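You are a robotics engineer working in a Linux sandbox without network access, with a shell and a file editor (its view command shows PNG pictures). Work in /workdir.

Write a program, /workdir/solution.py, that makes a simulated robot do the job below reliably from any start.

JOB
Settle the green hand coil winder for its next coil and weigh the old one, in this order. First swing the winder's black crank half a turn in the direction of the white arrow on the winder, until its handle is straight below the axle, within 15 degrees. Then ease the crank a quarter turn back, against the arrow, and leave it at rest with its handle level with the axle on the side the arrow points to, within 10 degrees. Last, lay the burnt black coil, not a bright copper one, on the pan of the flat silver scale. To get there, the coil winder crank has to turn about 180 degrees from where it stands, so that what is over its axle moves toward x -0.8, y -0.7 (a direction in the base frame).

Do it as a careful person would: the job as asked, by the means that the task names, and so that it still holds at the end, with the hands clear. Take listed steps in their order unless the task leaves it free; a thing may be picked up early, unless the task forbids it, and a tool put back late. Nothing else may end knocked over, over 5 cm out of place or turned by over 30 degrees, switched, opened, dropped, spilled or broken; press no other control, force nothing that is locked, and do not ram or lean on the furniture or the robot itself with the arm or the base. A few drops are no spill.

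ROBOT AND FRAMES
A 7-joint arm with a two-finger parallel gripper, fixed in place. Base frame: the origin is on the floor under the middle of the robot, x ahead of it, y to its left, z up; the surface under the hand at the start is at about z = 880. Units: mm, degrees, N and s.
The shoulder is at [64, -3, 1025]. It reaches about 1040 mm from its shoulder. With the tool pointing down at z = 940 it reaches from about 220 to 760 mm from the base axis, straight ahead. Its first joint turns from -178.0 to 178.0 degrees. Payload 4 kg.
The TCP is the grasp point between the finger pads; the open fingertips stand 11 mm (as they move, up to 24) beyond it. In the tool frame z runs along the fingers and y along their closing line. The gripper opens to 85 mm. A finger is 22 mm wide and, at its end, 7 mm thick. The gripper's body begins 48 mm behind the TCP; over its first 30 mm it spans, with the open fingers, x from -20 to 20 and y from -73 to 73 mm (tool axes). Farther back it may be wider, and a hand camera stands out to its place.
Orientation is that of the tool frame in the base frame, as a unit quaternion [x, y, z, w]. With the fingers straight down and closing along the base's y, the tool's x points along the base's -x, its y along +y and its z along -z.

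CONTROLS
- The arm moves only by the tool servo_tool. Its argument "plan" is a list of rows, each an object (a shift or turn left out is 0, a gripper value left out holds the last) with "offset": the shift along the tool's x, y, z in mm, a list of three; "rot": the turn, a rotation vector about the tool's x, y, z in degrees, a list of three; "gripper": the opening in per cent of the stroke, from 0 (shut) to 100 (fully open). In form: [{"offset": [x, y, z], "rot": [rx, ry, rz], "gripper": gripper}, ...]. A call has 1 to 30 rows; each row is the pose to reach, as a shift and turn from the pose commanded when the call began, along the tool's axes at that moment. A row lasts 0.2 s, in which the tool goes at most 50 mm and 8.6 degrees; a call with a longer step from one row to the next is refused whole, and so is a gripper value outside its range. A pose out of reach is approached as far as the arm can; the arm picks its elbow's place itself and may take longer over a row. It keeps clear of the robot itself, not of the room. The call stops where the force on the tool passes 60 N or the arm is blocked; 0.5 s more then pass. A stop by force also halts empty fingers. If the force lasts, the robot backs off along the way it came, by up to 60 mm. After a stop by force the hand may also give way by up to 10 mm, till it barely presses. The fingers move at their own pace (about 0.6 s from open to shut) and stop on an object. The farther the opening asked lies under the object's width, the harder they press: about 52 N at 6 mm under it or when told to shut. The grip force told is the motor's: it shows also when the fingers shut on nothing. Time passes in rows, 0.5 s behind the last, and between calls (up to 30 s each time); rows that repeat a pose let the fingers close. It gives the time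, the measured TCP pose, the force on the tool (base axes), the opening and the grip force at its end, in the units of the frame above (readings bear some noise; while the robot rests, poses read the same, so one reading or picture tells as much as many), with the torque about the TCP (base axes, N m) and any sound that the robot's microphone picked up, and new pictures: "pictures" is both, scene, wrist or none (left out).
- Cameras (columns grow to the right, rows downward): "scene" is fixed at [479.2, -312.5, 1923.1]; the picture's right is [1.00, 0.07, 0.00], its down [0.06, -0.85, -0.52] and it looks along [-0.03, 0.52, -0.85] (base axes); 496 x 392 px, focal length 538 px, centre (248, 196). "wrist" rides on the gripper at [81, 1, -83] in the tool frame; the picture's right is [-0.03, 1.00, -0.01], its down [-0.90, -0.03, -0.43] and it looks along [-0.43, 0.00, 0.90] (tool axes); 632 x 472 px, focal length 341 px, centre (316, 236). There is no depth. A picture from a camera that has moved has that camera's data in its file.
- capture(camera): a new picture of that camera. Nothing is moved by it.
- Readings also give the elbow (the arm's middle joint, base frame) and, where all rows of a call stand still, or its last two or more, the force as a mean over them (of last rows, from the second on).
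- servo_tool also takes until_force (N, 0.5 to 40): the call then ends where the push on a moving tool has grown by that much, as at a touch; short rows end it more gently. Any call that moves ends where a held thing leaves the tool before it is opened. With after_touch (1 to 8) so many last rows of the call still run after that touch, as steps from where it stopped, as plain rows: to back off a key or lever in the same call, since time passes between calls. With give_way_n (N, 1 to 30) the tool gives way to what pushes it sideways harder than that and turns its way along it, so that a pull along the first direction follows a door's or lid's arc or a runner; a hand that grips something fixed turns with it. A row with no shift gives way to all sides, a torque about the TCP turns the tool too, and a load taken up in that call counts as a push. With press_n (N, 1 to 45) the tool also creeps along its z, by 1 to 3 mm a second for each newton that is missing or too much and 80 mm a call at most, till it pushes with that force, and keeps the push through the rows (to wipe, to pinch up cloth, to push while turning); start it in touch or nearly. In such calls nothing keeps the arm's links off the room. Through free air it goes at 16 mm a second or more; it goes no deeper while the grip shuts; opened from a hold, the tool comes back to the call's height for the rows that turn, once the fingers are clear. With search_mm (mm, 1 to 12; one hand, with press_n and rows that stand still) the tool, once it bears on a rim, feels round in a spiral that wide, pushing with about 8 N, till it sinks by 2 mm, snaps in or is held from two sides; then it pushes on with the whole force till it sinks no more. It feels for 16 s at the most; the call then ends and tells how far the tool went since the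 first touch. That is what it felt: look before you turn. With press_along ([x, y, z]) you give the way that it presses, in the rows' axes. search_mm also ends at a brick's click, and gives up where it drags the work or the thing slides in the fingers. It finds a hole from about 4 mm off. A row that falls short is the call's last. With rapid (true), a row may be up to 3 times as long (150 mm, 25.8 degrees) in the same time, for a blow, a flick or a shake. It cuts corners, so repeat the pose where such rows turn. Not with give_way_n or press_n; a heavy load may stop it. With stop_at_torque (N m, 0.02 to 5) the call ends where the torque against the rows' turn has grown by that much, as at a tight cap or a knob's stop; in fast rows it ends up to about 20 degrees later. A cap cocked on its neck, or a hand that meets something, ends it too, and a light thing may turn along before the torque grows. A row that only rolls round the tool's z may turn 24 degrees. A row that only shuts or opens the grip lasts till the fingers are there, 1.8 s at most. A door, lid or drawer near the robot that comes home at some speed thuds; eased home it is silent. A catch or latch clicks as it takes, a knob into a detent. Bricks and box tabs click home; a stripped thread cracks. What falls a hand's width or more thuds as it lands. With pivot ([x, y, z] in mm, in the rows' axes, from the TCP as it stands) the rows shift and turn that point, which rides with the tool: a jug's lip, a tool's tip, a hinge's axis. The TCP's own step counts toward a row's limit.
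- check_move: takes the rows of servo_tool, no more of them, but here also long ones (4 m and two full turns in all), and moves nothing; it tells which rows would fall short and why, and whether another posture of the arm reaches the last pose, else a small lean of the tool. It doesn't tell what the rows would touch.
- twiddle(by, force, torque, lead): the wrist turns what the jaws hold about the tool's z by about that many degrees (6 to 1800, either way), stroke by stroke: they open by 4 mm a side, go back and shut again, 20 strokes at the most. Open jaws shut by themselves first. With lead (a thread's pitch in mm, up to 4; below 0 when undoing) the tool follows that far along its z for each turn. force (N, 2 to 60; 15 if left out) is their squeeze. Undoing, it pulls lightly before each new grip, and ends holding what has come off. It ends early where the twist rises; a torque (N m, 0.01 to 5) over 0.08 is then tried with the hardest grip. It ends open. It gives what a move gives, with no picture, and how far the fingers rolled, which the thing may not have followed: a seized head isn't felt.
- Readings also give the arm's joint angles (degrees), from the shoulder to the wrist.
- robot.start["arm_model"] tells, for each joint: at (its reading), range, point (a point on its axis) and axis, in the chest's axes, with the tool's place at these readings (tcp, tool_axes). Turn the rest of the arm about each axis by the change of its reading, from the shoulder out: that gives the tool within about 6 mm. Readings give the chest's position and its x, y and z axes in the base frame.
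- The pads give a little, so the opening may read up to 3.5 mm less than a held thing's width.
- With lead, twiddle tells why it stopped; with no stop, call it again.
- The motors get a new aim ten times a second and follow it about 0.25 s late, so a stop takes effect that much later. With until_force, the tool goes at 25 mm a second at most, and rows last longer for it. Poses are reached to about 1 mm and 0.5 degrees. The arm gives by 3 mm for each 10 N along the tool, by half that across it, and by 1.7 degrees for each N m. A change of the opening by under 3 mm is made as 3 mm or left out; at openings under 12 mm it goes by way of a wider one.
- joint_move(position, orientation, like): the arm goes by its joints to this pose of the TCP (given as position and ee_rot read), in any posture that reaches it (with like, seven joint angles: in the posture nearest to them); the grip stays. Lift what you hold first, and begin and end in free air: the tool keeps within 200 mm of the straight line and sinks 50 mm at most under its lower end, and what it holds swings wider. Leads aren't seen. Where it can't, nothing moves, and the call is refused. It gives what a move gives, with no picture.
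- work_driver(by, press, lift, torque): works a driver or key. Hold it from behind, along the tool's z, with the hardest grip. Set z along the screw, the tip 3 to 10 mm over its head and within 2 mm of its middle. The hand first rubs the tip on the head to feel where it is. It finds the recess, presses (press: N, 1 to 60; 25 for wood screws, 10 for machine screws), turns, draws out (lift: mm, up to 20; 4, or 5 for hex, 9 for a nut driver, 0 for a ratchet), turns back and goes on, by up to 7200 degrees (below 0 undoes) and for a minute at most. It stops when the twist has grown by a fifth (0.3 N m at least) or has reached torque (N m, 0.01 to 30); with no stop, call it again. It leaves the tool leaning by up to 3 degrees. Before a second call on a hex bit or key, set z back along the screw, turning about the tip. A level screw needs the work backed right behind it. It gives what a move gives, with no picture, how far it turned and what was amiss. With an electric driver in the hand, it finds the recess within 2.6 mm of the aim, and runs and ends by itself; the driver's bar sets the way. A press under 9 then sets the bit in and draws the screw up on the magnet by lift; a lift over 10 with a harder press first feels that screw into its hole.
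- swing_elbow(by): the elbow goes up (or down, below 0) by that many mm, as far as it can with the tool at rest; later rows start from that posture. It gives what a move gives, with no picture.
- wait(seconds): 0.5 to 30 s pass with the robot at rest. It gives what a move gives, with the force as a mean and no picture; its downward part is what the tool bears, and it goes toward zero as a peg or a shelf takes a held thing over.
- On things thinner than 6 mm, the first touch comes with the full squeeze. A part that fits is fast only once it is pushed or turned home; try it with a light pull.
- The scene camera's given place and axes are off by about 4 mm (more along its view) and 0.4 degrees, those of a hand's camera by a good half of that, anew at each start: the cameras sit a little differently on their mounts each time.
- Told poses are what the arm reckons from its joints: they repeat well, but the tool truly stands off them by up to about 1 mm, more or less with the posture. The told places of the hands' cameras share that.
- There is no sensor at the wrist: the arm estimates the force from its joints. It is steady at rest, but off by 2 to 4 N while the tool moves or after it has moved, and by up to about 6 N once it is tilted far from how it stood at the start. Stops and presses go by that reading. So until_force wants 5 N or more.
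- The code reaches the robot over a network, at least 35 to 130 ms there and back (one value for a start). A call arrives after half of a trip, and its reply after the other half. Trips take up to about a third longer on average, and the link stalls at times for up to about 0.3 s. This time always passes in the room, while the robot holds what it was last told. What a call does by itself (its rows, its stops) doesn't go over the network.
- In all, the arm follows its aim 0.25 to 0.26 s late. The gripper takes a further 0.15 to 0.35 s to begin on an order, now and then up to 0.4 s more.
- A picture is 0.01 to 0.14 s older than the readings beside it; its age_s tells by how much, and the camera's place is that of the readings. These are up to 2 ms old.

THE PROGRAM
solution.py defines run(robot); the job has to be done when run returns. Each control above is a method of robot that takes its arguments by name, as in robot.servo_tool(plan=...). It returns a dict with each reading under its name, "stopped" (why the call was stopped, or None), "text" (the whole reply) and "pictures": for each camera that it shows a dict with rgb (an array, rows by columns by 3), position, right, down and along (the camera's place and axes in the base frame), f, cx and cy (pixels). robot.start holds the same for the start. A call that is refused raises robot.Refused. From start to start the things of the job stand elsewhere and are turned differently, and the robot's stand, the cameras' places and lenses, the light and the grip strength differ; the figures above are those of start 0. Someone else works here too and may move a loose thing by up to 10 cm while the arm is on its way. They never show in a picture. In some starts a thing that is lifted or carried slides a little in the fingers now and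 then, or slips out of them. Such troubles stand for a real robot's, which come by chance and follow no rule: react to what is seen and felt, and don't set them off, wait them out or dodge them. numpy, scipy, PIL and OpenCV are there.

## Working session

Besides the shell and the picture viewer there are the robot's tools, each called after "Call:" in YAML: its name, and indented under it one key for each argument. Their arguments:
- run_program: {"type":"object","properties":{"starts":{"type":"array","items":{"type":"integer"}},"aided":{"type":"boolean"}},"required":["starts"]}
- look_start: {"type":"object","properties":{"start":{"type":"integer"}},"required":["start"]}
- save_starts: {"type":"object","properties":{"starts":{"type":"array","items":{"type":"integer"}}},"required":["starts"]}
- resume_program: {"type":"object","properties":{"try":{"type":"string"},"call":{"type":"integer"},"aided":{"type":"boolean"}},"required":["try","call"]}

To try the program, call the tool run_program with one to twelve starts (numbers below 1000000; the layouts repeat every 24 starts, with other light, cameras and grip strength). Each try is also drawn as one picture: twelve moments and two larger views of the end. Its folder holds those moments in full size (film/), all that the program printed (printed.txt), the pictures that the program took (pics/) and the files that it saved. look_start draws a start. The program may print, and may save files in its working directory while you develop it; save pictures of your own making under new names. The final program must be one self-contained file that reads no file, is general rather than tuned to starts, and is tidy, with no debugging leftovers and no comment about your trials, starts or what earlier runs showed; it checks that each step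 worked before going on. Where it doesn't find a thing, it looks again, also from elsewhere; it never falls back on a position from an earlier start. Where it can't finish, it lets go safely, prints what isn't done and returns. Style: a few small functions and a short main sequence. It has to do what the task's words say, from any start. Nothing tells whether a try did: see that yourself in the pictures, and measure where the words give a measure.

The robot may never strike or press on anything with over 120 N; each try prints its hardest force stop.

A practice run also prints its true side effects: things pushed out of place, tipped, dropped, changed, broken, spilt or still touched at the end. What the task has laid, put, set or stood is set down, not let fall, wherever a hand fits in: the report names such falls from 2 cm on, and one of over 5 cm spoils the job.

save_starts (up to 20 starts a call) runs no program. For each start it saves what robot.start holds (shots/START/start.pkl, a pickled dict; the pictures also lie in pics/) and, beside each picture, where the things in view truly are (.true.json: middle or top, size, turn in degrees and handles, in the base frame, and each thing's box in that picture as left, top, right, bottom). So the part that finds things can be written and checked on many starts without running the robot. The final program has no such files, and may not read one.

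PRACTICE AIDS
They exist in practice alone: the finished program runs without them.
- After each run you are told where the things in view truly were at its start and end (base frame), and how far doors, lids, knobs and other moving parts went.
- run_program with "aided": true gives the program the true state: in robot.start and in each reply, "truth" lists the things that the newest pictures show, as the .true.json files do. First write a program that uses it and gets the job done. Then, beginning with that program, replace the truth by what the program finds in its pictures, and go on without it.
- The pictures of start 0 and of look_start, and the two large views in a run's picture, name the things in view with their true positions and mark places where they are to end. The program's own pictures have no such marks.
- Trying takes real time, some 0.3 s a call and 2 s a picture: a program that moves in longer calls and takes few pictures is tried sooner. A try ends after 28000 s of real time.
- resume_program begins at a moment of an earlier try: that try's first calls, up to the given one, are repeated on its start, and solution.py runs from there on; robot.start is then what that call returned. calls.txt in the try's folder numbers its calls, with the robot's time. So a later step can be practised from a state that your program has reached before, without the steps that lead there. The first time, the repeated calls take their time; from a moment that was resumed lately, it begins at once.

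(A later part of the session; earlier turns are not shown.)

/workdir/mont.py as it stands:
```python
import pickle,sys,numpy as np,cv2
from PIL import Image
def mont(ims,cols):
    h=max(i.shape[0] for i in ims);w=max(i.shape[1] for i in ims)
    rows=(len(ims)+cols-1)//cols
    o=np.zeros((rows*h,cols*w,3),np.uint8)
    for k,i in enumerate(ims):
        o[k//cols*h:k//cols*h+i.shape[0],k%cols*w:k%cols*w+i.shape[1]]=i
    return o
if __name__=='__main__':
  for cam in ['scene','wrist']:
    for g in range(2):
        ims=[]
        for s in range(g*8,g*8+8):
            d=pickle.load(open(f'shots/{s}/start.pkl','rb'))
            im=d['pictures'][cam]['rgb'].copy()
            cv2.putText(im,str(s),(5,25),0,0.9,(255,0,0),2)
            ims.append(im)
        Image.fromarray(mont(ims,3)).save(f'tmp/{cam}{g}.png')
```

```bash
cd /workdir; cat > tr.py <<'E'
import pickle,json,os,numpy as np
def load(s):
    d=pickle.load(open(f'/workdir/shots/{s}/start.pkl','rb'))
    seen={}
    for c in ['scene','wrist']:
        for t in json.load(open(f'/workdir/shots/{s}/pics/000_{c}.true.json'))['things']:
            seen[t['name']]=t
    return d,seen
def allstarts(): return sorted(int(x) for x in os.listdir('/workdir/shots'))
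if __name__=='__main__':
  np.set_printoptions(precision=0,suppress=True)
  for s in allstarts():
    d,T=load(s)
    c=T['coil winder crank'];P=np.array(c['pivot']);h=np.array(c['handles'][0])
    a=h-np.array(c['centre']);a[2]=0;a/=np.linalg.norm(a);b=np.cross([0,0,1],a)
    W=np.array([a,b,[0,0,1]])
    f=lambda p:W@(np.array(p)-P)
    co=T.get('burnt black coil');sc=T.get('wire scale pan')
    sh=np.array([60,0,1025])
    print(s,'yaw%.0f'%np.degrees(np.arctan2(a[1],a[0])),'h',f(h),'sh',f(sh),'tcp',f(d['position']),'coil',f(co['centre']) if co else None,'d%.0f'%np.linalg.norm((co['centre']-sh)[:2]) if co else None,co['size'][0] if co else None,'pan',f(sc['top']) if sc else None,'d%.0f'%np.linalg.norm((sc['top']-sh)[:2]) if sc else None, c['now'],d['arm_model']['point'][0],d['chest position'])
E
python tr.py
```

```text
0 yaw-49 h [115.   1.  80.] sh [  47. -406.  -25.] tcp [ -4.   8. 190.] coil [-160.  414. -165.] d846 122.0 pan [ 414.  122. -153.] d643 0.0 [60.0, 0.0, -128.4] [0.0, 0.0, 1024.9]
1 yaw-142 h [115.   1.  80.] sh [ -42. -390.  -16.] tcp [178. -93. 190.] coil [-284.  381. -165.] d808 122.0 pan [ 314.   52. -152.] d568 0.0 [60.0, 0.0, -128.4] [0.2, 0.1, 1024.8]
2 yaw-130 h [116.   0.  80.] sh [-202. -498.  -25.] tcp [ 180. -389.  191.] coil [-274.  273. -164.] d774 122.0 pan [ 413.    6. -152.] d795 0.0 [60.0, 0.0, -128.4] [-0.0, -0.1, 1024.8]
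3 yaw-86 h [115.  -0.  80.] sh [ 163. -319.  -19.] tcp [132.  -3. 220.] coil [-155.  373. -165.] d761 122.0 pan [ 413.  105. -152.] d492 0.0 [60.0, 0.0, -128.4] [0.2, -0.1, 1024.7]
4 yaw-85 h [114.  -0.  80.] sh [ 222. -505.  -23.] tcp [ 170. -191.  190.] coil [-448.  387. -165.] d1115 122.0 pan [ 314.   47. -153.] d560 0.0 [60.0, 0.0, -128.4] [-0.0, -0.1, 1024.9]
5 yaw-135 h [115.  -0.  80.] sh [-103. -398.  -22.] tcp [ 105. -102.  217.] coil [-283.  354. -164.] d773 122.0 pan [ 354.   46. -152.] d637 0.0 [60.0, 0.0, -128.4] [0.0, 0.1, 1024.8]
6 yaw-133 h [115.  -0.  80.] sh [  35. -478.  -26.] tcp [-134. -209.  190.] coil [-342.  224. -164.] d797 122.0 pan [ 316.   37. -152.] d586 0.0 [60.0, 0.0, -128.4] [0.1, 0.0, 1024.8]
7 yaw-91 h [115.   1.  80.] sh [ -79. -400.  -31.] tcp [-159.  -92.  190.] coil [-224.  404. -165.] d817 122.0 pan [ 403.  107. -153.] d699 0.0 [60.0, 0.0, -128.4] [0.1, -0.1, 1024.7]
8 yaw-136 h [115.   1.  80.] sh [ -18. -394.  -23.] tcp [ 309. -188.  191.] coil [-297.  343. -164.] d787 122.0 pan [ 308.   43. -152.] d545 0.0 [60.0, 0.0, -128.4] [-0.1, 0.1, 1024.8]
9 yaw-89 h [115.   0.  80.] sh [ 199. -231.  -34.] tcp [-111.  -76.  190.] coil [-246.  370. -164.] d748 122.0 pan [ 391.  119. -152.] d399 0.0 [60.0, 0.0, -128.4] [-0.0, 0.1, 1024.7]
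10 yaw-85 h [114.  -0.  80.] sh [ 120. -396.  -30.] tcp [ 20. -92. 190.] coil [-297.  436. -165.] d931 122.0 pan [ 410.  135. -152.] d605 0.0 [60.0, 0.0, -128.4] [0.1, 0.1, 1024.7]
11 yaw-93 h [115.  -0.  80.] sh [ -67. -486.  -21.] tcp [ 184. -262.  190.] coil [-266.   38. -164.] d560 122.0 pan [ 316.   52. -152.] d660 0.0 [60.0, 0.0, -128.4] [0.0, -0.1, 1024.9]
12 yaw-85 h [116.   0.  80.] sh [ -66. -468.  -27.] tcp [ 102. -194.  190.] coil [-273.  265. -165.] d761 122.0 pan [ 403.   11. -152.] d670 0.0 [60.0, 0.0, -128.4] [-0.1, 0.0, 1024.9]
13 yaw-48 h [114.   0.  80.] sh [  34. -331.  -24.] tcp [-131.  -21.  190.] coil [-311.  397. -165.] d805 122.0 pan [ 407.  154. -152.] d612 0.0 [60.0, 0.0, -128.4] [-0.1, 0.2, 1024.6]
14 yaw-132 h [115.  -0.  80.] sh [ 308. -295.  -19.] tcp [132. -32. 226.] coil [-142.  392. -165.] d820 122.0 pan [ 405.  130. -152.] d436 0.0 [60.0, 0.0, -128.4] [-0.0, -0.0, 1025.0]
15 yaw-46 h [115.  -1.  80.] sh [ 143. -345.  -24.] tcp [206. -27. 229.] coil [-257.  333. -165.] d787 122.0 pan [ 406.   19. -152.] d449 0.0 [60.0, 0.0, -128.4] [-0.1, 0.1, 1024.8]
16 yaw-88 h [115.   0.  80.] sh [  92. -341.  -30.] tcp [200. -42. 190.] coil [-234.  350. -165.] d764 122.0 pan [ 404.  108. -152.] d547 0.0 [60.0, 0.0, -128.4] [-0.0, 0.1, 1024.9]
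17 yaw-129 h [115.  -0.  80.] sh [-113. -389.  -25.] tcp [-150.  -66.  190.] coil [-294.  284. -165.] d696 122.0 pan [ 398.  128. -153.] d727 0.0 [60.0, 0.0, -128.4] [-0.0, 0.0, 1024.7]
18 yaw-97 h [115.  -0.  80.] sh [ 190. -238.  -34.] tcp [ 40.  44. 190.] coil [-260.  379. -165.] d764 122.0 pan [ 311.   31. -152.] d295 0.0 [60.0, 0.0, -128.4] [0.0, 0.0, 1024.9]
19 yaw-39 h [115.   0.  80.] sh [ 103. -660.  -21.] tcp [ 277. -393.  190.] coil [-268.  -12. -165.] d747 122.0 pan [ 323.   56. -152.] d749 0.0 [60.0, 0.0, -128.4] [-0.0, -0.1, 1024.8]
20 yaw-141 h [115.  -0.  80.] sh [ -19. -388.  -25.] tcp [-66. -13. 190.] coil [-290.  328. -164.] d766 122.0 pan [ 405.  164. -152.] d696 0.0 [60.0, 0.0, -128.4] [0.0, 0.1, 1024.8]
21 yaw-43 h [115.  -0.  80.] sh [  57. -390.  -30.] tcp [ -8.  28. 190.] coil [-278.  292. -165.] d760 122.0 pan [ 431.   38. -152.] d569 0.0 [60.0, 0.0, -128.4] [0.0, -0.2, 1024.7]
22 yaw-85 h [115.   0.  80.] sh [  70. -434.  -26.] tcp [ 379. -158.  190.] coil [-372.  419. -165.] d961 122.0 pan [ 409.   95. -152.] d627 0.0 [60.0, 0.0, -128.4] [0.1, 0.1, 1024.7]
23 yaw-85 h [115.  -1.  80.] sh [ -80. -591.  -25.] tcp [  26. -292.  191.] coil [-262.  157. -164.] d770 122.0 pan [ 390.    6. -152.] d760 0.0 [60.0, 0.0, -128.4] [-0.1, -0.0, 1024.7]
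24 yaw-49 h [115.   1.  80.] sh [  47. -406.  -25.] tcp [ 24. -76. 189.] coil [-160.  414. -165.] d846 122.0 pan [ 414.  122. -153.] d643 0.0 [60.0, 0.0, -128.4] [-0.2, 0.2, 1024.8]
25 yaw-142 h [115.   1.  80.] sh [ -42. -390.  -16.] tcp [ 238. -133.  190.] coil [-284.  381. -165.] d808 122.0 pan [ 314.   52. -152.] d568 0.0 [60.0, 0.0, -128.4] [-0.0, 0.1, 1024.8]
28 yaw-85 h [115.  -0.  80.] sh [ 223. -505.  -23.] tcp [ 110. -205.  232.] coil [-447.  385. -165.] d1114 122.0 pan [ 315.   47. -153.] d560 0.0 [60.0, 0.0, -128.4] [0.1, 0.0, 1024.9]
34 yaw-85 h [114.  -0.  80.] sh [ 120. -396.  -30.] tcp [-58. -36. 190.] coil [-298.  436. -165.] d931 122.0 pan [ 409.  135. -152.] d604 0.0 [60.0, 0.0, -128.4] [0.0, -0.1, 1024.8]
52 yaw-85 h [114.  -0.  80.] sh [ 222. -505.  -23.] tcp [-108. -238.  189.] coil [-448.  387. -165.] d1115 122.0 pan [ 314.   47. -153.] d560 0.0 [60.0, 0.0, -128.4] [-0.1, 0.2, 1024.9]
76 yaw-85 h [114.  -0.  80.] sh [ 222. -505.  -23.] tcp [ 237. -189.  217.] coil [-448.  387. -165.] d1115 122.0 pan [ 314.   47. -153.] d560 0.0 [60.0, 0.0, -128.4] [0.0, -0.0, 1024.8]
```

```bash
cd /workdir; cat > solution.py <<'E'
import numpy as np
from scipy.spatial.transform import Rotation as Rot
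np.set_printoptions(precision=1,suppress=True,linewidth=200)
Z=np.array([0,0,1.])
def rot(ax,deg): return Rot.from_rotvec(np.array(ax,float)*deg,degrees=True).as_matrix()
def tool(yaw,tilt=0): return rot(Z,yaw)@np.diag([1.,-1,-1])@rot([0,1,0],tilt)
class Arm:
    def __init__(s,robot): s.r=robot; s.take(robot.start)
    def take(s,d):
        s.d=d; s.p=np.array(d['position']); s.R=Rot.from_quat(d['ee_rot']).as_matrix(); s.q=np.array(d['joint angles'])
        print('t',d['t'],'p',s.p,'q',s.q,'F',d['force'],'M',d['moment'],'g',d['grip_width'],d['grasp_force'],'el',d['elbow'],d['stopped'])
        return d
    def follow(s,poses,grip=None,**k):
        for i in range(0,len(poses),30):
            rows=[{'offset':(s.R.T@(p-s.p)).tolist(),'rot':Rot.from_matrix(s.R.T@R).as_rotvec(degrees=True).tolist()} for p,R in poses[i:i+30]]
            if grip is not None: rows[0]['gripper']=grip
            d=s.take(s.r.servo_tool(plan=rows,**k))
        return d
    def line(s,p,R=None,step=40,**k):
        R=s.R if R is None else R
        w=Rot.from_matrix(s.R.T@R).as_rotvec(degrees=True)
        n=int(max(np.linalg.norm(p-s.p)/step,np.linalg.norm(w)/7))+1
        return s.follow([(s.p+(p-s.p)*t,s.R@rot(w,t)) for t in np.arange(1,n+1)/n],**k)
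    def grip(s,g): return s.take(s.r.servo_tool(plan=[{'gripper':g}]))
def thing(d,n):
    T=d['truth']
    if isinstance(T,dict): T=T.get('things') or [t for v in T.values() for t in (v['things'] if isinstance(v,dict) else v)]
    for t in T:
        if t['name']==n: return t
def run(robot):
    A=Arm(robot)
    print(robot.start['truth'])
    c=thing(robot.start,'coil winder crank');P=np.array(c['pivot']);h=np.array(c['handles'][0])
    a=h-np.array(c['centre']);a[2]=0;a/=np.linalg.norm(a);b=np.cross(Z,a);W=np.array([a,b,Z]).T
    ya=np.degrees(np.arctan2(a[1],a[0]))
    def az(p): return np.degrees(np.arctan2(p[1],p[0]-60))
    z=az(P); p=np.array([60,0,1380])+430*rot(Z,z)[:,0]
    d=A.take(robot.joint_move(position=p.tolist(),orientation=Rot.from_matrix(tool(z,35)).as_quat().tolist(),like=[z,0,0,50,0,95,0]))
    print(d['text'])
    robot.capture(camera='wrist');robot.capture(camera='scene')
    for w,t in [((-250,130,280),35),((250,-50,280),30)]:
        p=P+W@w
        A.line(p,tool(az(p),t),pictures='wrist')
    A.line(P+W@[30,0,220],tool(ya,15),pictures='wrist')
    A.line(P+W@[130,0,160],tool(ya,0),grip=60,pictures='both')
    A.line(P+W@[130,0,80],step=15,pictures='wrist')
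    A.grip(30);A.grip(24);d=A.grip(10)
    for k in range(4):
        p0=A.p.copy()
        d=A.follow([(P+rot(a,t)@(p0-P),A.R) for t in (5,10,15)],pictures='wrist')
        print(thing(d,'coil winder crank'))
    print(d['text'])
    A.grip(60)
    d=A.line(A.p+Z*150,pictures='both')
    print(d['truth'])
E
```

```text
(no output)
```

Call:
run_program:
  starts: [4,0]
  aided: true

```text
start 4: the program ran to its end; ended at 31 s after 17 calls; force stops 0; side effects: none; picture: runs/004_start4/film.png
truly, at the start (base frame, mm): coil winder crank middle [534.0, 364.0, 1054.0], turned to 0.0 degrees (shut 0.0, open 360.0); burnt black coil middle [888.0, 747.0, 883.0], turned 115.0 degrees; wire scale pan top [618.0, -43.0, 895.0], turned -77.0 degrees; turn counter hand middle [499.0, 263.0, 1091.0], turned to 0.0 degrees (shut 0.0, open 360.0); wire scale tare button middle [530.0, -120.0, 897.0], slid to -0.0 (shut 0.0, open 2.0); wire scale middle [601.0, -47.0, 886.0], turned -77.0 degrees
truly, at the end (base frame, mm): coil winder crank middle [528.0, 363.0, 1050.0], turned to 66.0 degrees (shut 0.0, open 360.0); burnt black coil middle [888.0, 747.0, 883.0], turned 115.0 degrees; wire scale pan top [618.0, -43.0, 895.0], turned -77.0 degrees; wire scale middle [601.0, -47.0, 886.0], turned -77.0 degrees; wire scale tare button middle [530.0, -120.0, 897.0], slid to -0.0 (shut 0.0, open 2.0)
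truly, parts that move: coil winder crank turns from 0 (shut) to 360 (open) degrees: 0 at the start, 0 to 66 on the way, 66 at the end; turn counter hand turns from 0 (shut) to 360 (open) degrees: 0 at the start, 0 to 0 on the way, 0 at the end; wire scale tare button slides from 0 (shut) to 2 (open) mm: -0 at the start, -0 to -0 on the way, -0 at the end; winder wire reel turns from 0 (shut) to 360 (open) degrees: 0 at the start, 0 to 66 on the way, 66 at the end
'centre': [531.0, 363.0, 1053.0], 'handles': [[522.0, 149.0, 1121.0]], 'moves': 'turns', 'axis': [0.09, -1.0, 0.0], 'pivot': [543.0, 266.0, 1048.0], 'now': 23.2, 'shut_open': [0.0, 360.0]}
t 26.8 p [ 504.3  132.2 1116.2] q [ 44.7  13.1  25.3  81.8   7.4  75.8 -85.2] F [19.3, 10.4, 4.4] M [2.61, -1.08, -2.08] g 32.4 68.7 el [134.0, 65.0, 1433.9] None
{'name': 'coil winder crank', 'centre': [530.0, 363.0, 1053.0], 'handles': [[504.0, 148.0, 1111.0]], 'moves': 'turns', 'axis': [0.09, -1.0, 0.0], 'pivot': [543.0, 266.0, 1048.0], 'now': 37.6, 'shut_open': [0.0, 360.0]}
t 28.0 p [ 489.1  130.9 1104. ] q [ 46.   10.8  24.9  86.8   8.7  72.8 -87.1] F [20.8, 13.0, 5.8] M [2.63, -1.13, -1.92] g 32.4 69.9 el [121.0, 55.1, 1438.0] None
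{'name': 'coil winder crank', 'centre': [529.0, 363.0, 1051.0], 'handles': [[490.0, 146.0, 1096.0]], 'moves': 'turns', 'axis': [0.09, -1.0, 0.0], 'pivot': [543.0, 266.0, 1048.0], 'now': 52.5, 'shut_open': [0.0, 360.0]}
t: 28.0
position: [489.1, 130.9, 1104.0]
ee_rot: [0.842, -0.519, 0.145, -0.008]
force: [20.8, 13.0, 5.8]
moment: [2.63, -1.13, -1.92]
grip_width: 32.4
grasp_force: 69.9
joint angles: [46.0, 10.8, 24.9, 86.8, 8.7, 72.8, -87.1]
elbow: [121.0, 55.1, 1438.0]
joints allow a turn about the tool's z of: [160.0, -270.0]
chest position: [0.5, 0.2, 1024.9]
chest axes: [[1.0, 0.0, -0.0006], [0.0, 1.0, -0.0003], [0.0006, 0.0003, 1.0]]
t 29.2 p [ 478.2  123.1 1095.3] q [ 46.9  12.8  24.3  86.2  11.4  76.4 -84.5] F [-0.8, -0.1, -0.7] M [-0.07, -0.12, 0.13] g 51.6 0.0 el [129.9, 66.1, 1435.1] None
t 30.6 p [ 477.4  122.5 1245.2] q [ 43.8  14.8  24.6  55.8  10.1 103.6 -76.3] F [-0.1, -0.6, -1.4] M [0.0, 0.15, 0.09] g 51.6 0.0 el [144.0, 71.8, 1430.8] None
[{'name': 'coil winder crank', 'centre': [528.0, 363.0, 1050.0], 'handles': [[480.0, 145.0, 1080.0]], 'moves': 'turns', 'axis': [0.09, -1.0, 0.0], 'pivot': [543.0, 266.0, 1048.0], 'now': 66.0, 'shut_open': [0.0, 360.0]}, {'name': 'burnt black coil', 'centre': [888.0, 747.0, 883.0], 'size': [122.0, 122.0, 11.0], 'yaw': 115.0, 'tilt': 0, 'foot_top_z': [877.0, 888.0]}, {'name': 'wire scale pan', 'top': [618.0, -43.0, 895.0], 'size': [146.0, 140.0], 'yaw': -77.0}, {'name': 'wire scale', 'centre': [601.0, -47.0, 886.0], 'size': [170.0, 220.0, 18.0], 'yaw': -77.0, 'tilt': 0, 'foot_top_z': [877.0, 895.0]}, {'name': 'wire scale tare button', 'centre': [530.0, -120.0, 897.0], 'handles': [[530.0, -120.0, 898.0]], 'moves': 'slides', 'axis': [0.0, 0.0, -1.0], 'now': -0.0, 'shut_open': [0.0, 2.0]}]

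start 0: the program ran to its end; ended at 35 s after 17 calls; force stops 0; side effects: none; picture: runs/004_start0/film.png
truly, at the start (base frame, mm): coil winder crank middle [271.0, 377.0, 1056.0], turned to 0.0 degrees (shut 0.0, open 360.0); burnt black coil middle [541.0, 696.0, 885.0], turned 120.0 degrees; wire scale pan top [699.0, 72.0, 897.0], turned -67.0 degrees; turn counter hand middle [303.0, 275.0, 1093.0], turned to 0.0 degrees (shut 0.0, open 360.0); winder wire reel middle [436.0, 552.0, 980.0], turned to 0.0 degrees (shut 0.0, open 360.0)
truly, at the end (base frame, mm): coil winder crank middle [267.0, 373.0, 1052.0], turned to 63.4 degrees (shut 0.0, open 360.0); burnt black coil middle [541.0, 696.0, 885.0], turned 120.0 degrees; wire scale pan top [699.0, 72.0, 897.0], turned -67.0 degrees; turn counter hand middle [303.0, 275.0, 1093.0], turned to 0.6 degrees (shut 0.0, open 360.0)
truly, parts that move: coil winder crank turns from 0 (shut) to 360 (open) degrees: 0 at the start, 0 to 63.4 on the way, 63.4 at the end; turn counter hand turns from 0 (shut) to 360 (open) degrees: 0 at the start, 0 to 0.6 on the way, 0.6 at the end; winder wire reel turns from 0 (shut) to 360 (open) degrees: 0 at the start, 0 to 63.4 on the way, 63.4 at the end; wire scale tare button slides from 0 (shut) to 2 (open) mm: -0 at the start, -0 to -0 on the way, -0 at the end
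] q [ 60.9   8.5  39.3  83.9  -5.5  87.9 -70.6] F [11.1, 8.2, 5.9] M [0.52, -1.06, 0.34] g 21.6 50.8 el [98.0, 55.0, 1440.1] None
{'name': 'coil winder crank', 'centre': [269.0, 375.0, 1055.0], 'handles': [[385.0, 194.0, 1122.0]], 'moves': 'turns', 'axis': [0.66, -0.75, 0.0], 'pivot': [335.0, 303.0, 1050.0], 'now': 25.5, 'shut_open': [0.0, 360.0]}
t 31.2 p [ 381.3  168.9 1117.3] q [ 61.9   5.5  38.7  88.7  -3.5  85.4 -71.9] F [11.7, 8.8, 5.3] M [0.52, -1.13, 0.37] g 21.6 50.9 el [87.0, 36.0, 1442.9] None
{'name': 'coil winder crank', 'centre': [268.0, 374.0, 1054.0], 'handles': [[371.0, 182.0, 1109.0]], 'moves': 'turns', 'axis': [0.66, -0.75, 0.0], 'pivot': [335.0, 303.0, 1050.0], 'now': 41.9, 'shut_open': [0.0, 360.0]}
t 32.4 p [ 370.3  159.3 1102.1] q [ 62.4   3.   38.   93.6  -1.9  82.  -73. ] F [15.3, 9.6, 5.1] M [0.59, -1.08, 0.41] g 21.6 51.2 el [78.0, 19.9, 1445.1] None
{'name': 'coil winder crank', 'centre': [267.0, 373.0, 1053.0], 'handles': [[360.0, 172.0, 1091.0]], 'moves': 'turns', 'axis': [0.66, -0.75, 0.0], 'pivot': [335.0, 303.0, 1050.0], 'now': 58.4, 'shut_open': [0.0, 360.0]}
t: 32.4
position: [370.3, 159.3, 1102.1]
ee_rot: [0.911, -0.413, 0.011, -0.013]
force: [15.3, 9.6, 5.1]
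moment: [0.59, -1.08, 0.41]
grip_width: 21.6
grasp_force: 51.2
joint angles: [62.4, 3.0, 38.0, 93.6, -1.9, 82.0, -73.0]
elbow: [78.0, 19.9, 1445.1]
joints allow a turn about the tool's z of: [100.0, -250.0]
chest position: [0.4, 0.3, 1024.9]
chest axes: [[1.0, 0.0, -0.0004], [0.0, 1.0, -0.0003], [0.0004, 0.0003, 1.0]]
t 33.6 p [ 362.   154.1 1097.1] q [ 61.8   4.6  38.4  93.2  -2.5  84.6 -72.4] F [-0.3, 0.3, 0.3] M [-0.09, -0.11, 0.07] g 51.2 0.1 el [84.0, 29.9, 1444.0] None
t 35.0 p [ 362.1  153.8 1247.1] q [ 61.1   7.7  43.   62.6  -5.2 112.8 -69.5] F [1.0, 0.7, -0.4] M [-0.16, 0.01, 0.08] g 51.2 0.1 el [95.9, 49.8, 1440.9] None
[{'name': 'coil winder crank', 'centre': [267.0, 373.0, 1052.0], 'handles': [[357.0, 170.0, 1085.0]], 'moves': 'turns', 'axis': [0.66, -0.75, 0.0], 'pivot': [335.0, 303.0, 1050.0], 'now': 63.4, 'shut_open': [0.0, 360.0]}, {'name': 'burnt black coil', 'centre': [541.0, 696.0, 885.0], 'size': [122.0, 122.0, 11.0], 'yaw': 120.0, 'tilt': 0, 'foot_top_z': [879.0, 890.0]}, {'name': 'wire scale pan', 'top': [699.0, 72.0, 897.0], 'size': [146.0, 140.0], 'yaw': -67.0}, {'name': 'turn counter hand', 'centre': [303.0, 275.0, 1093.0], 'moves': 'turns', 'axis': [0.75, 0.66, 0.0], 'pivot': [303.0, 275.0, 1090.0], 'now': 0.6, 'shut_open': [0.0, 360.0]}]
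```

```bash
cd /workdir; ls runs/004_start4 runs/004_start4/pics; grep '^t ' runs/004_start4/printed.txt; echo; grep '^t ' runs/004_start0/printed.txt; cat runs/004_start0/calls.txt | cut -c1-200
```

```text
runs/004_start4:
calls.txt
film
film.png
pics
printed.txt
solution.py

runs/004_start4/pics:
000_scene.json
000_scene.png
000_wrist.json
000_wrist.png
003_wrist.json
003_wrist.png
004_scene.json
004_scene.png
005_wrist.json
005_wrist.png
006_wrist.json
006_wrist.png
008_wrist.json
008_wrist.png
009_scene.json
009_scene.png
009_wrist.json
009_wrist.png
010_wrist.json
010_wrist.png
015_wrist.json
015_wrist.png
016_wrist.json
016_wrist.png
017_wrist.json
017_wrist.png
018_wrist.json
018_wrist.png
021_scene.json
021_scene.png
021_wrist.json
021_wrist.png
t 0.0 p [ 367.9   79.3 1237.5] q [125.5 -20.7  77.2  69.9  22.1 113.3 139.9] F [0.0, 0.0, 0.0] M [0.0, 0.0, 0.0] g 85.2 0.1 el [152.1, -111.0, 1420.0] None
t 7.8 p [ 436.8  207.5 1380.2] q [49.  -0.2 20.3 53.3  0.  92.2  0.4] F [0.3, 0.5, 0.1] M [-0.15, 0.17, -0.04] g 85.2 0.0 el [65.1, -3.0, 1446.0] None
t 10.4 p [ 559.4  390.1 1349.9] q [ 39.1  36.9  17.3   2.4 -15.4 105.4  -1.3] F [1.0, 1.2, 0.0] M [-0.13, 0.1, -0.06] g 85.2 0.1 el [260.9, 156.0, 1360.0] None
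t 13.4 p [ 515.7   12.  1327.7] q [28.1  2.8 30.4 59.  -3.6 88.4  2.8] F [1.8, 0.7, -0.7] M [-0.17, 0.17, 0.03] g 85.2 0.0 el [84.0, 5.9, 1445.0] None
t 15.8 p [ 535.   153.7 1287.9] q [ 39.9  29.6  33.7  25.8   1.6 117.  -64.2] F [1.0, -0.1, -0.5] M [-0.08, 0.14, 0.14] g 85.2 0.0 el [226.1, 130.0, 1389.0] None
t 17.2 p [ 537.6  149.9 1273.6] q [ 35.3  29.8  26.1  26.5   2.8 117.3 -71. ] F [0.2, 0.2, 0.2] M [-0.17, 0.23, 0.14] g 51.3 0.1 el [235.9, 117.1, 1388.9] None
t 19.9 p [ 553.8  136.  1127.8] q [ 40.3  23.2  25.3  66.3   6.1  84.9 -76.7] F [0.0, 0.3, -0.8] M [-0.1, -0.09, 0.04] g 51.3 0.0 el [191.9, 104.0, 1410.0] None
t 21.2 p [ 553.8  136.2 1128.1] q [ 40.3  23.6  25.6  65.7   5.7  85.6 -78. ] F [0.8, 1.7, 1.0] M [0.03, 0.17, -0.93] g 33.9 68.1 el [193.9, 105.9, 1408.8] None
t 22.0 p [ 553.8  136.2 1128.1] q [ 40.3  23.6  25.6  65.7   5.7  85.5 -78.1] F [1.1, 1.8, 1.0] M [0.05, 0.16, -0.97] g 33.9 67.6 el [193.9, 105.9, 1408.8] None
t 22.8 p [ 553.8  136.2 1128.1] q [ 40.3  23.6  25.6  65.7   5.7  85.5 -78.1] F [1.1, 1.9, 1.0] M [0.04, 0.16, -0.98] g 33.9 67.2 el [193.9, 105.9, 1408.8] None
t 24.4 p [ 540.6  135.2 1127.1] q [ 41.4  19.1  25.5  72.    5.5  80.6 -80.1] F [14.8, 3.4, -0.2] M [1.83, -0.53, -1.27] g 33.3 77.4 el [169.0, 88.1, 1420.8] None
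t 25.6 p [ 521.9  134.2 1123.9] q [ 43.1  15.9  25.6  76.8   6.2  78.3 -83.3] F [18.9, 7.3, 2.2] M [2.41, -0.78, -1.83] g 32.1 68.6 el [149.9, 75.9, 1429.0] None
t 26.8 p [ 504.3  132.2 1116.2] q [ 44.7  13.1  25.3  81.8   7.4  75.8 -85.2] F [19.3, 10.4, 4.4] M [2.61, -1.08, -2.08] g 32.4 68.7 el [134.0, 65.0, 1433.9] None
t 28.0 p [ 489.1  130.9 1104. ] q [ 46.   10.8  24.9  86.8   8.7  72.8 -87.1] F [20.8, 13.0, 5.8] M [2.63, -1.13, -1.92] g 32.4 69.9 el [121.0, 55.1, 1438.0] None
t 29.2 p [ 478.2  123.1 1095.3] q [ 46.9  12.8  24.3  86.2  11.4  76.4 -84.5] F [-0.8, -0.1, -0.7] M [-0.07, -0.12, 0.13] g 51.6 0.0 el [129.9, 66.1, 1435.1] None
t 30.6 p [ 477.4  122.5 1245.2] q [ 43.8  14.8  24.6  55.8  10.1 103.6 -76.3] F [-0.1, -0.6, -1.4] M [0.0, 0.15, 0.09] g 51.6 0.0 el [144.0, 71.8, 1430.8] None

t 0.0 p [ 338.1  311.3 1240.2] q [ 50.7  17.6   4.6  49.2  -1.4 113.1 133.1] F [0.0, 0.0, 0.0] M [0.0, 0.0, 0.0] g 85.1 0.0 el [145.1, 95.2, 1426.1] None
t 7.4 p [ 349.2  318.1 1379.9] q [52.6  0.   5.4 53.1 -0.4 92.   0.5] F [-1.6, -2.7, 0.6] M [0.45, -0.07, 0.05] g 85.1 0.0 el [65.0, -3.0, 1446.0] None
t 10.4 p [ 269.8  576.7 1332. ] q [ 65.7  25.1 -11.9  30.8   8.2  89.1  -2.4] F [-0.6, -2.2, 0.0] M [0.27, 0.06, 0.19] g 85.1 0.1 el [138.1, 159.0, 1406.0] None
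t 14.6 p [ 462.1   83.6 1329. ] q [27.8 -3.1 14.6 64.1  1.5 88.9 -0.9] F [-0.8, -3.1, -0.8] M [0.3, 0.0, 0.33] g 85.1 0.0 el [44.0, -15.1, 1444.9] None
t 19.5 p [ 353.5  280.  1271.2] q [ 72.9  19.   34.1  45.2   5.1 117.3 -86.6] F [0.3, -0.9, -0.5] M [0.04, 0.0, 0.08] g 85.1 0.1 el [106.8, 132.1, 1422.2] None
t 21.1 p [ 420.4  204.5 1208.2] q [ 54.4  18.4  41.4  57.7 -12.5 109.4 -67.8] F [-0.4, 0.2, -0.4] M [-0.02, -0.1, -0.01] g 51.2 0.0 el [146.1, 107.1, 1423.0] None
t 23.7 p [ 420.8  203.9 1130.9] q [ 57.2  16.5  40.   74.6 -10.2  94.1 -68.3] F [0.1, 0.4, -0.6] M [-0.14, 0.03, 0.02] g 51.2 0.1 el [132.9, 100.1, 1427.2] None
t 25.1 p [ 420.8  204.  1130.9] q [ 57.2  16.5  40.   74.5 -10.2  94.1 -68.3] F [-0.1, 0.2, -0.7] M [-0.11, 0.02, 0.03] g 25.3 0.1 el [132.9, 100.1, 1427.2] None
t 26.5 p [ 421.1  204.2 1131.1] q [ 57.2  16.5  40.   74.5 -10.2  94.  -68.3] F [0.0, 0.5, -0.3] M [-0.15, -0.01, 0.02] g 21.6 19.4 el [132.9, 100.1, 1427.2] None
t 27.5 p [ 421.1  204.2 1131.1] q [ 57.2  16.5  40.   74.5 -10.2  94.  -68.3] F [0.1, 0.5, 0.0] M [-0.3, 0.0, 0.0] g 21.6 50.2 el [132.9, 100.1, 1427.2] None
t 28.8 p [ 411.1  195.4 1130.9] q [ 59.5  12.   39.7  79.6  -7.8  89.8 -69.3] F [11.1, 9.3, 1.7] M [0.43, -0.92, 0.22] g 21.6 50.8 el [112.0, 76.0, 1434.9] None
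t 29.9 p [ 395.8  181.7 1127.2] q [ 60.9   8.5  39.3  83.9  -5.5  87.9 -70.6] F [11.1, 8.2, 5.9] M [0.52, -1.06, 0.34] g 21.6 50.8 el [98.0, 55.0, 1440.1] None
t 31.2 p [ 381.3  168.9 1117.3] q [ 61.9   5.5  38.7  88.7  -3.5  85.4 -71.9] F [11.7, 8.8, 5.3] M [0.52, -1.13, 0.37] g 21.6 50.9 el [87.0, 36.0, 1442.9] None
t 32.4 p [ 370.3  159.3 1102.1] q [ 62.4   3.   38.   93.6  -1.9  82.  -73. ] F [15.3, 9.6, 5.1] M [0.59, -1.08, 0.41] g 21.6 51.2 el [78.0, 19.9, 1445.1] None
t 33.6 p [ 362.   154.1 1097.1] q [ 61.8   4.6  38.4  93.2  -2.5  84.6 -72.4] F [-0.3, 0.3, 0.3] M [-0.09, -0.11, 0.07] g 51.2 0.1 el [84.0, 29.9, 1444.0] None
t 35.0 p [ 362.1  153.8 1247.1] q [ 61.1   7.7  43.   62.6  -5.2 112.8 -69.5] F [1.0, 0.7, -0.4] M [-0.16, 0.01, 0.08] g 51.2 0.1 el [95.9, 49.8, 1440.9] None
1 7.4 s joint_move
2 7.5 s capture
3 7.7 s capture
4 10.4 s servo_tool
5 14.6 s servo_tool
6 19.5 s servo_tool
7 21.1 s servo_tool
8 23.7 s servo_tool
9 25.1 s servo_tool
10 26.5 s servo_tool
11 27.5 s servo_tool
12 28.8 s servo_tool
13 29.9 s servo_tool
14 31.2 s servo_tool
15 32.4 s servo_tool
16 33.6 s servo_tool
17 35.0 s servo_tool
```

View /workdir/runs/004_start4/film.png

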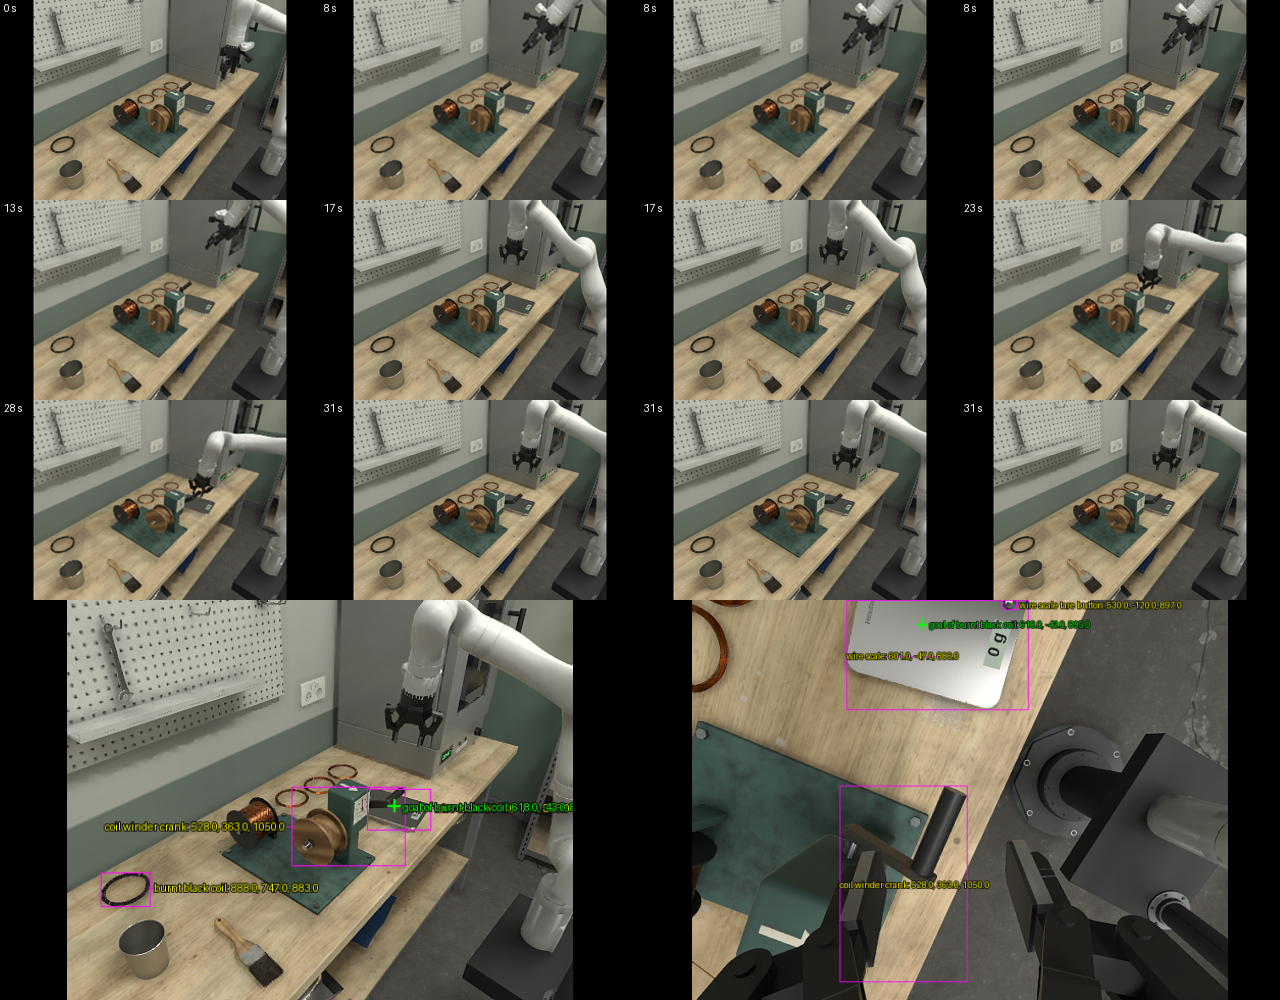

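```bash
cd /workdir; cat > m2.py <<'E'
import sys,numpy as np,cv2
from PIL import Image
from mont import mont
out=sys.argv[1];cols=int(sys.argv[2]);sc=float(sys.argv[3])
ims=[]
for f in sys.argv[4:]:
    im=np.array(Image.open(f).convert('RGB'))
    im=cv2.resize(im,None,fx=sc,fy=sc,interpolation=cv2.INTER_AREA)
    cv2.putText(im,f.replace('runs/','').replace('pics/','').replace('.png',''),(3,14),0,0.45,(255,0,0),1)
    ims.append(im)
Image.fromarray(mont(ims,cols)).save(out)
E
python m2.py tmp/a.png 3 1 runs/004_start0/pics/00{3,5,6,8,9}_wrist.png runs/004_start0/pics/0{10,18,21}_wrist.png runs/004_start4/pics/005_wrist.png
```

```text
(no output)
```

View /workdir/tmp/a.png

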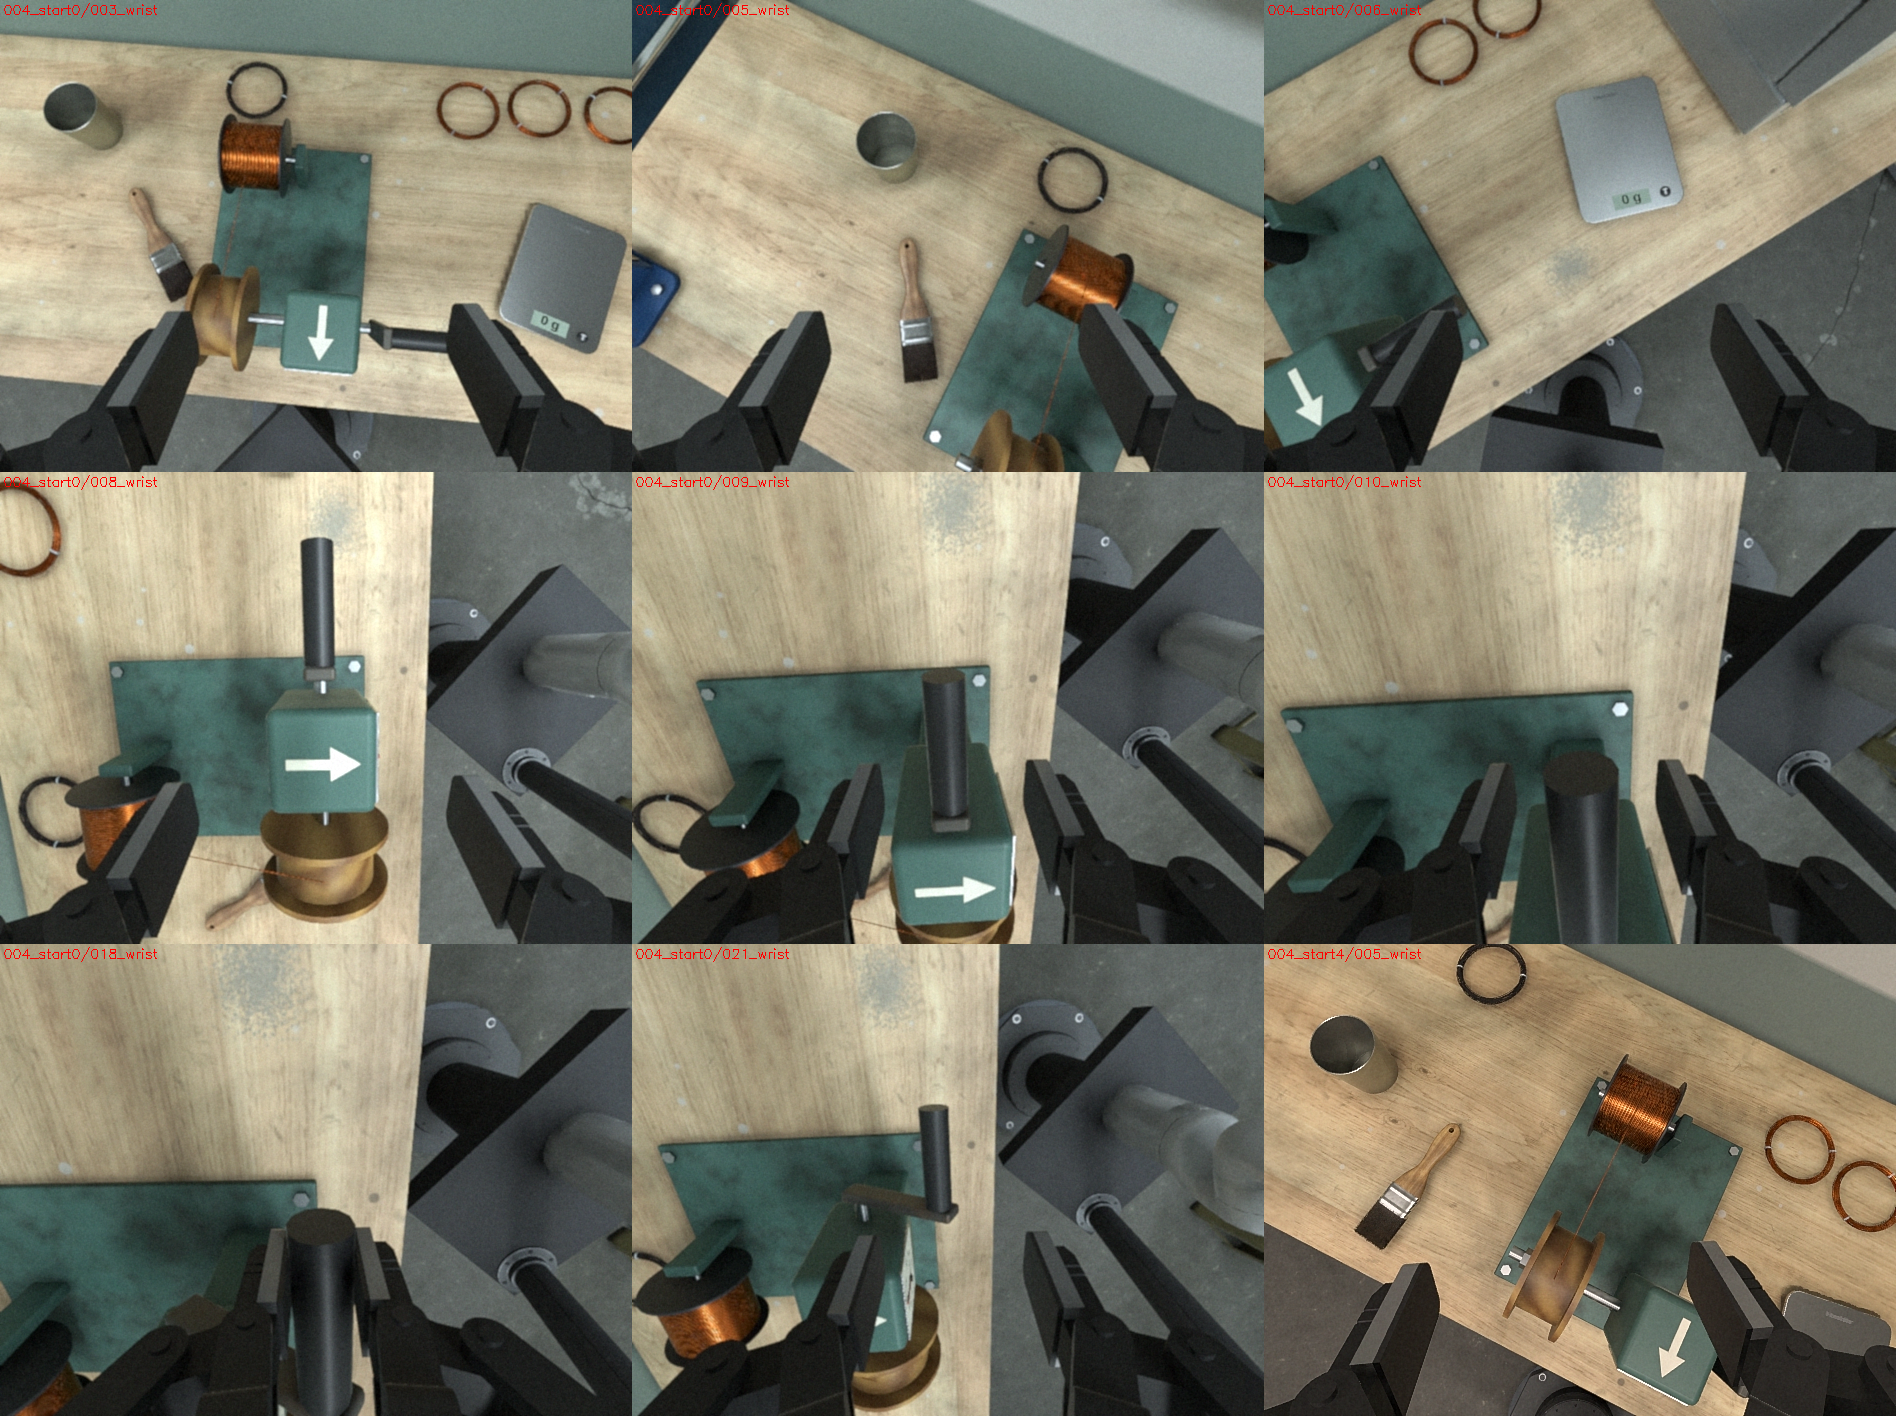

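```bash
cd /workdir; cat > vis.py <<'E'
import json,numpy as np,cv2,glob,os,re
from PIL import Image
from tr import load,allstarts
from mont import mont
Z=np.array([0,0,1.])
def pic(f):
    d=json.load(open(f.replace('.png','.json')))
    for k in('position','right','down','along'): d[k]=np.array(d[k])
    d['rgb']=np.array(Image.open(f).convert('RGB'));return d
def wf(s):
    d,T=load(s if os.path.exists(f'/workdir/shots/{s}') else s%24)
    c=T['coil winder crank'];P=np.array(c['pivot']);h=np.array(c['handles'][0])
    a=h-np.array(c['centre']);a[2]=0;a/=np.linalg.norm(a);b=np.cross([0,0,1],a)
    return P,np.array([a,b,Z]).T
def proj(c,X):
    d=X-c['position'];z=d@c['along']
    z=np.where(z>1,z,np.nan)
    return np.stack([c['cx']+c['f']*(d@c['right'])/z,c['cy']+c['f']*(d@c['down'])/z],-1)-.5
def rect(c,O,U,V,ur,vr,k=1,grid=50):
    u=np.arange(ur[0],ur[1],1/k);v=np.arange(vr[1],vr[0],-1/k)
    X=O+u[None,:,None]*U+v[:,None,None]*V
    m=np.nan_to_num(proj(c,X),nan=-9).astype(np.float32)
    im=cv2.remap(c['rgb'],m[...,0],m[...,1],cv2.INTER_LINEAR)
    if grid:
        o=im.copy()
        for g in range(-2000,2000,grid):
            x=int((g-ur[0])*k);y=int((vr[1]-g)*k)
            cv2.line(o,(x,0),(x,9999),(255,255,0));cv2.line(o,(0,y),(9999,y),(255,255,0))
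        im=cv2.addWeighted(im,.75,o,.25,0)
        for g in range(-2000,2000,grid):
            x=int((g-ur[0])*k);y=int((vr[1]-g)*k)
            cv2.putText(im,str(g),(x,10),0,.35,(255,0,0));cv2.putText(im,str(g),(0,y),0,.35,(255,0,0))
    return im
def save(ims,cols,f='tmp/a.png'): Image.fromarray(mont(ims,cols)).save('/workdir/'+f)
E
python -c "
from vis import *
P,W=wf(0);a,b,_=W.T
R='runs/004_start0/pics/%03d_wrist.png'
ims=[rect(pic(R%n),P+Z*z,a,b,(-70,180),(-70,70),2.5,20) for n in(3,8,9) for z in(80,90)]
ims+=[rect(pic(R%n),P+Z*z,a,b,(-290,150),(-110,380),1.2,50) for n,z in((3,-160),(8,-160))]
save(ims,2)
"
```

```text
(no output)
```

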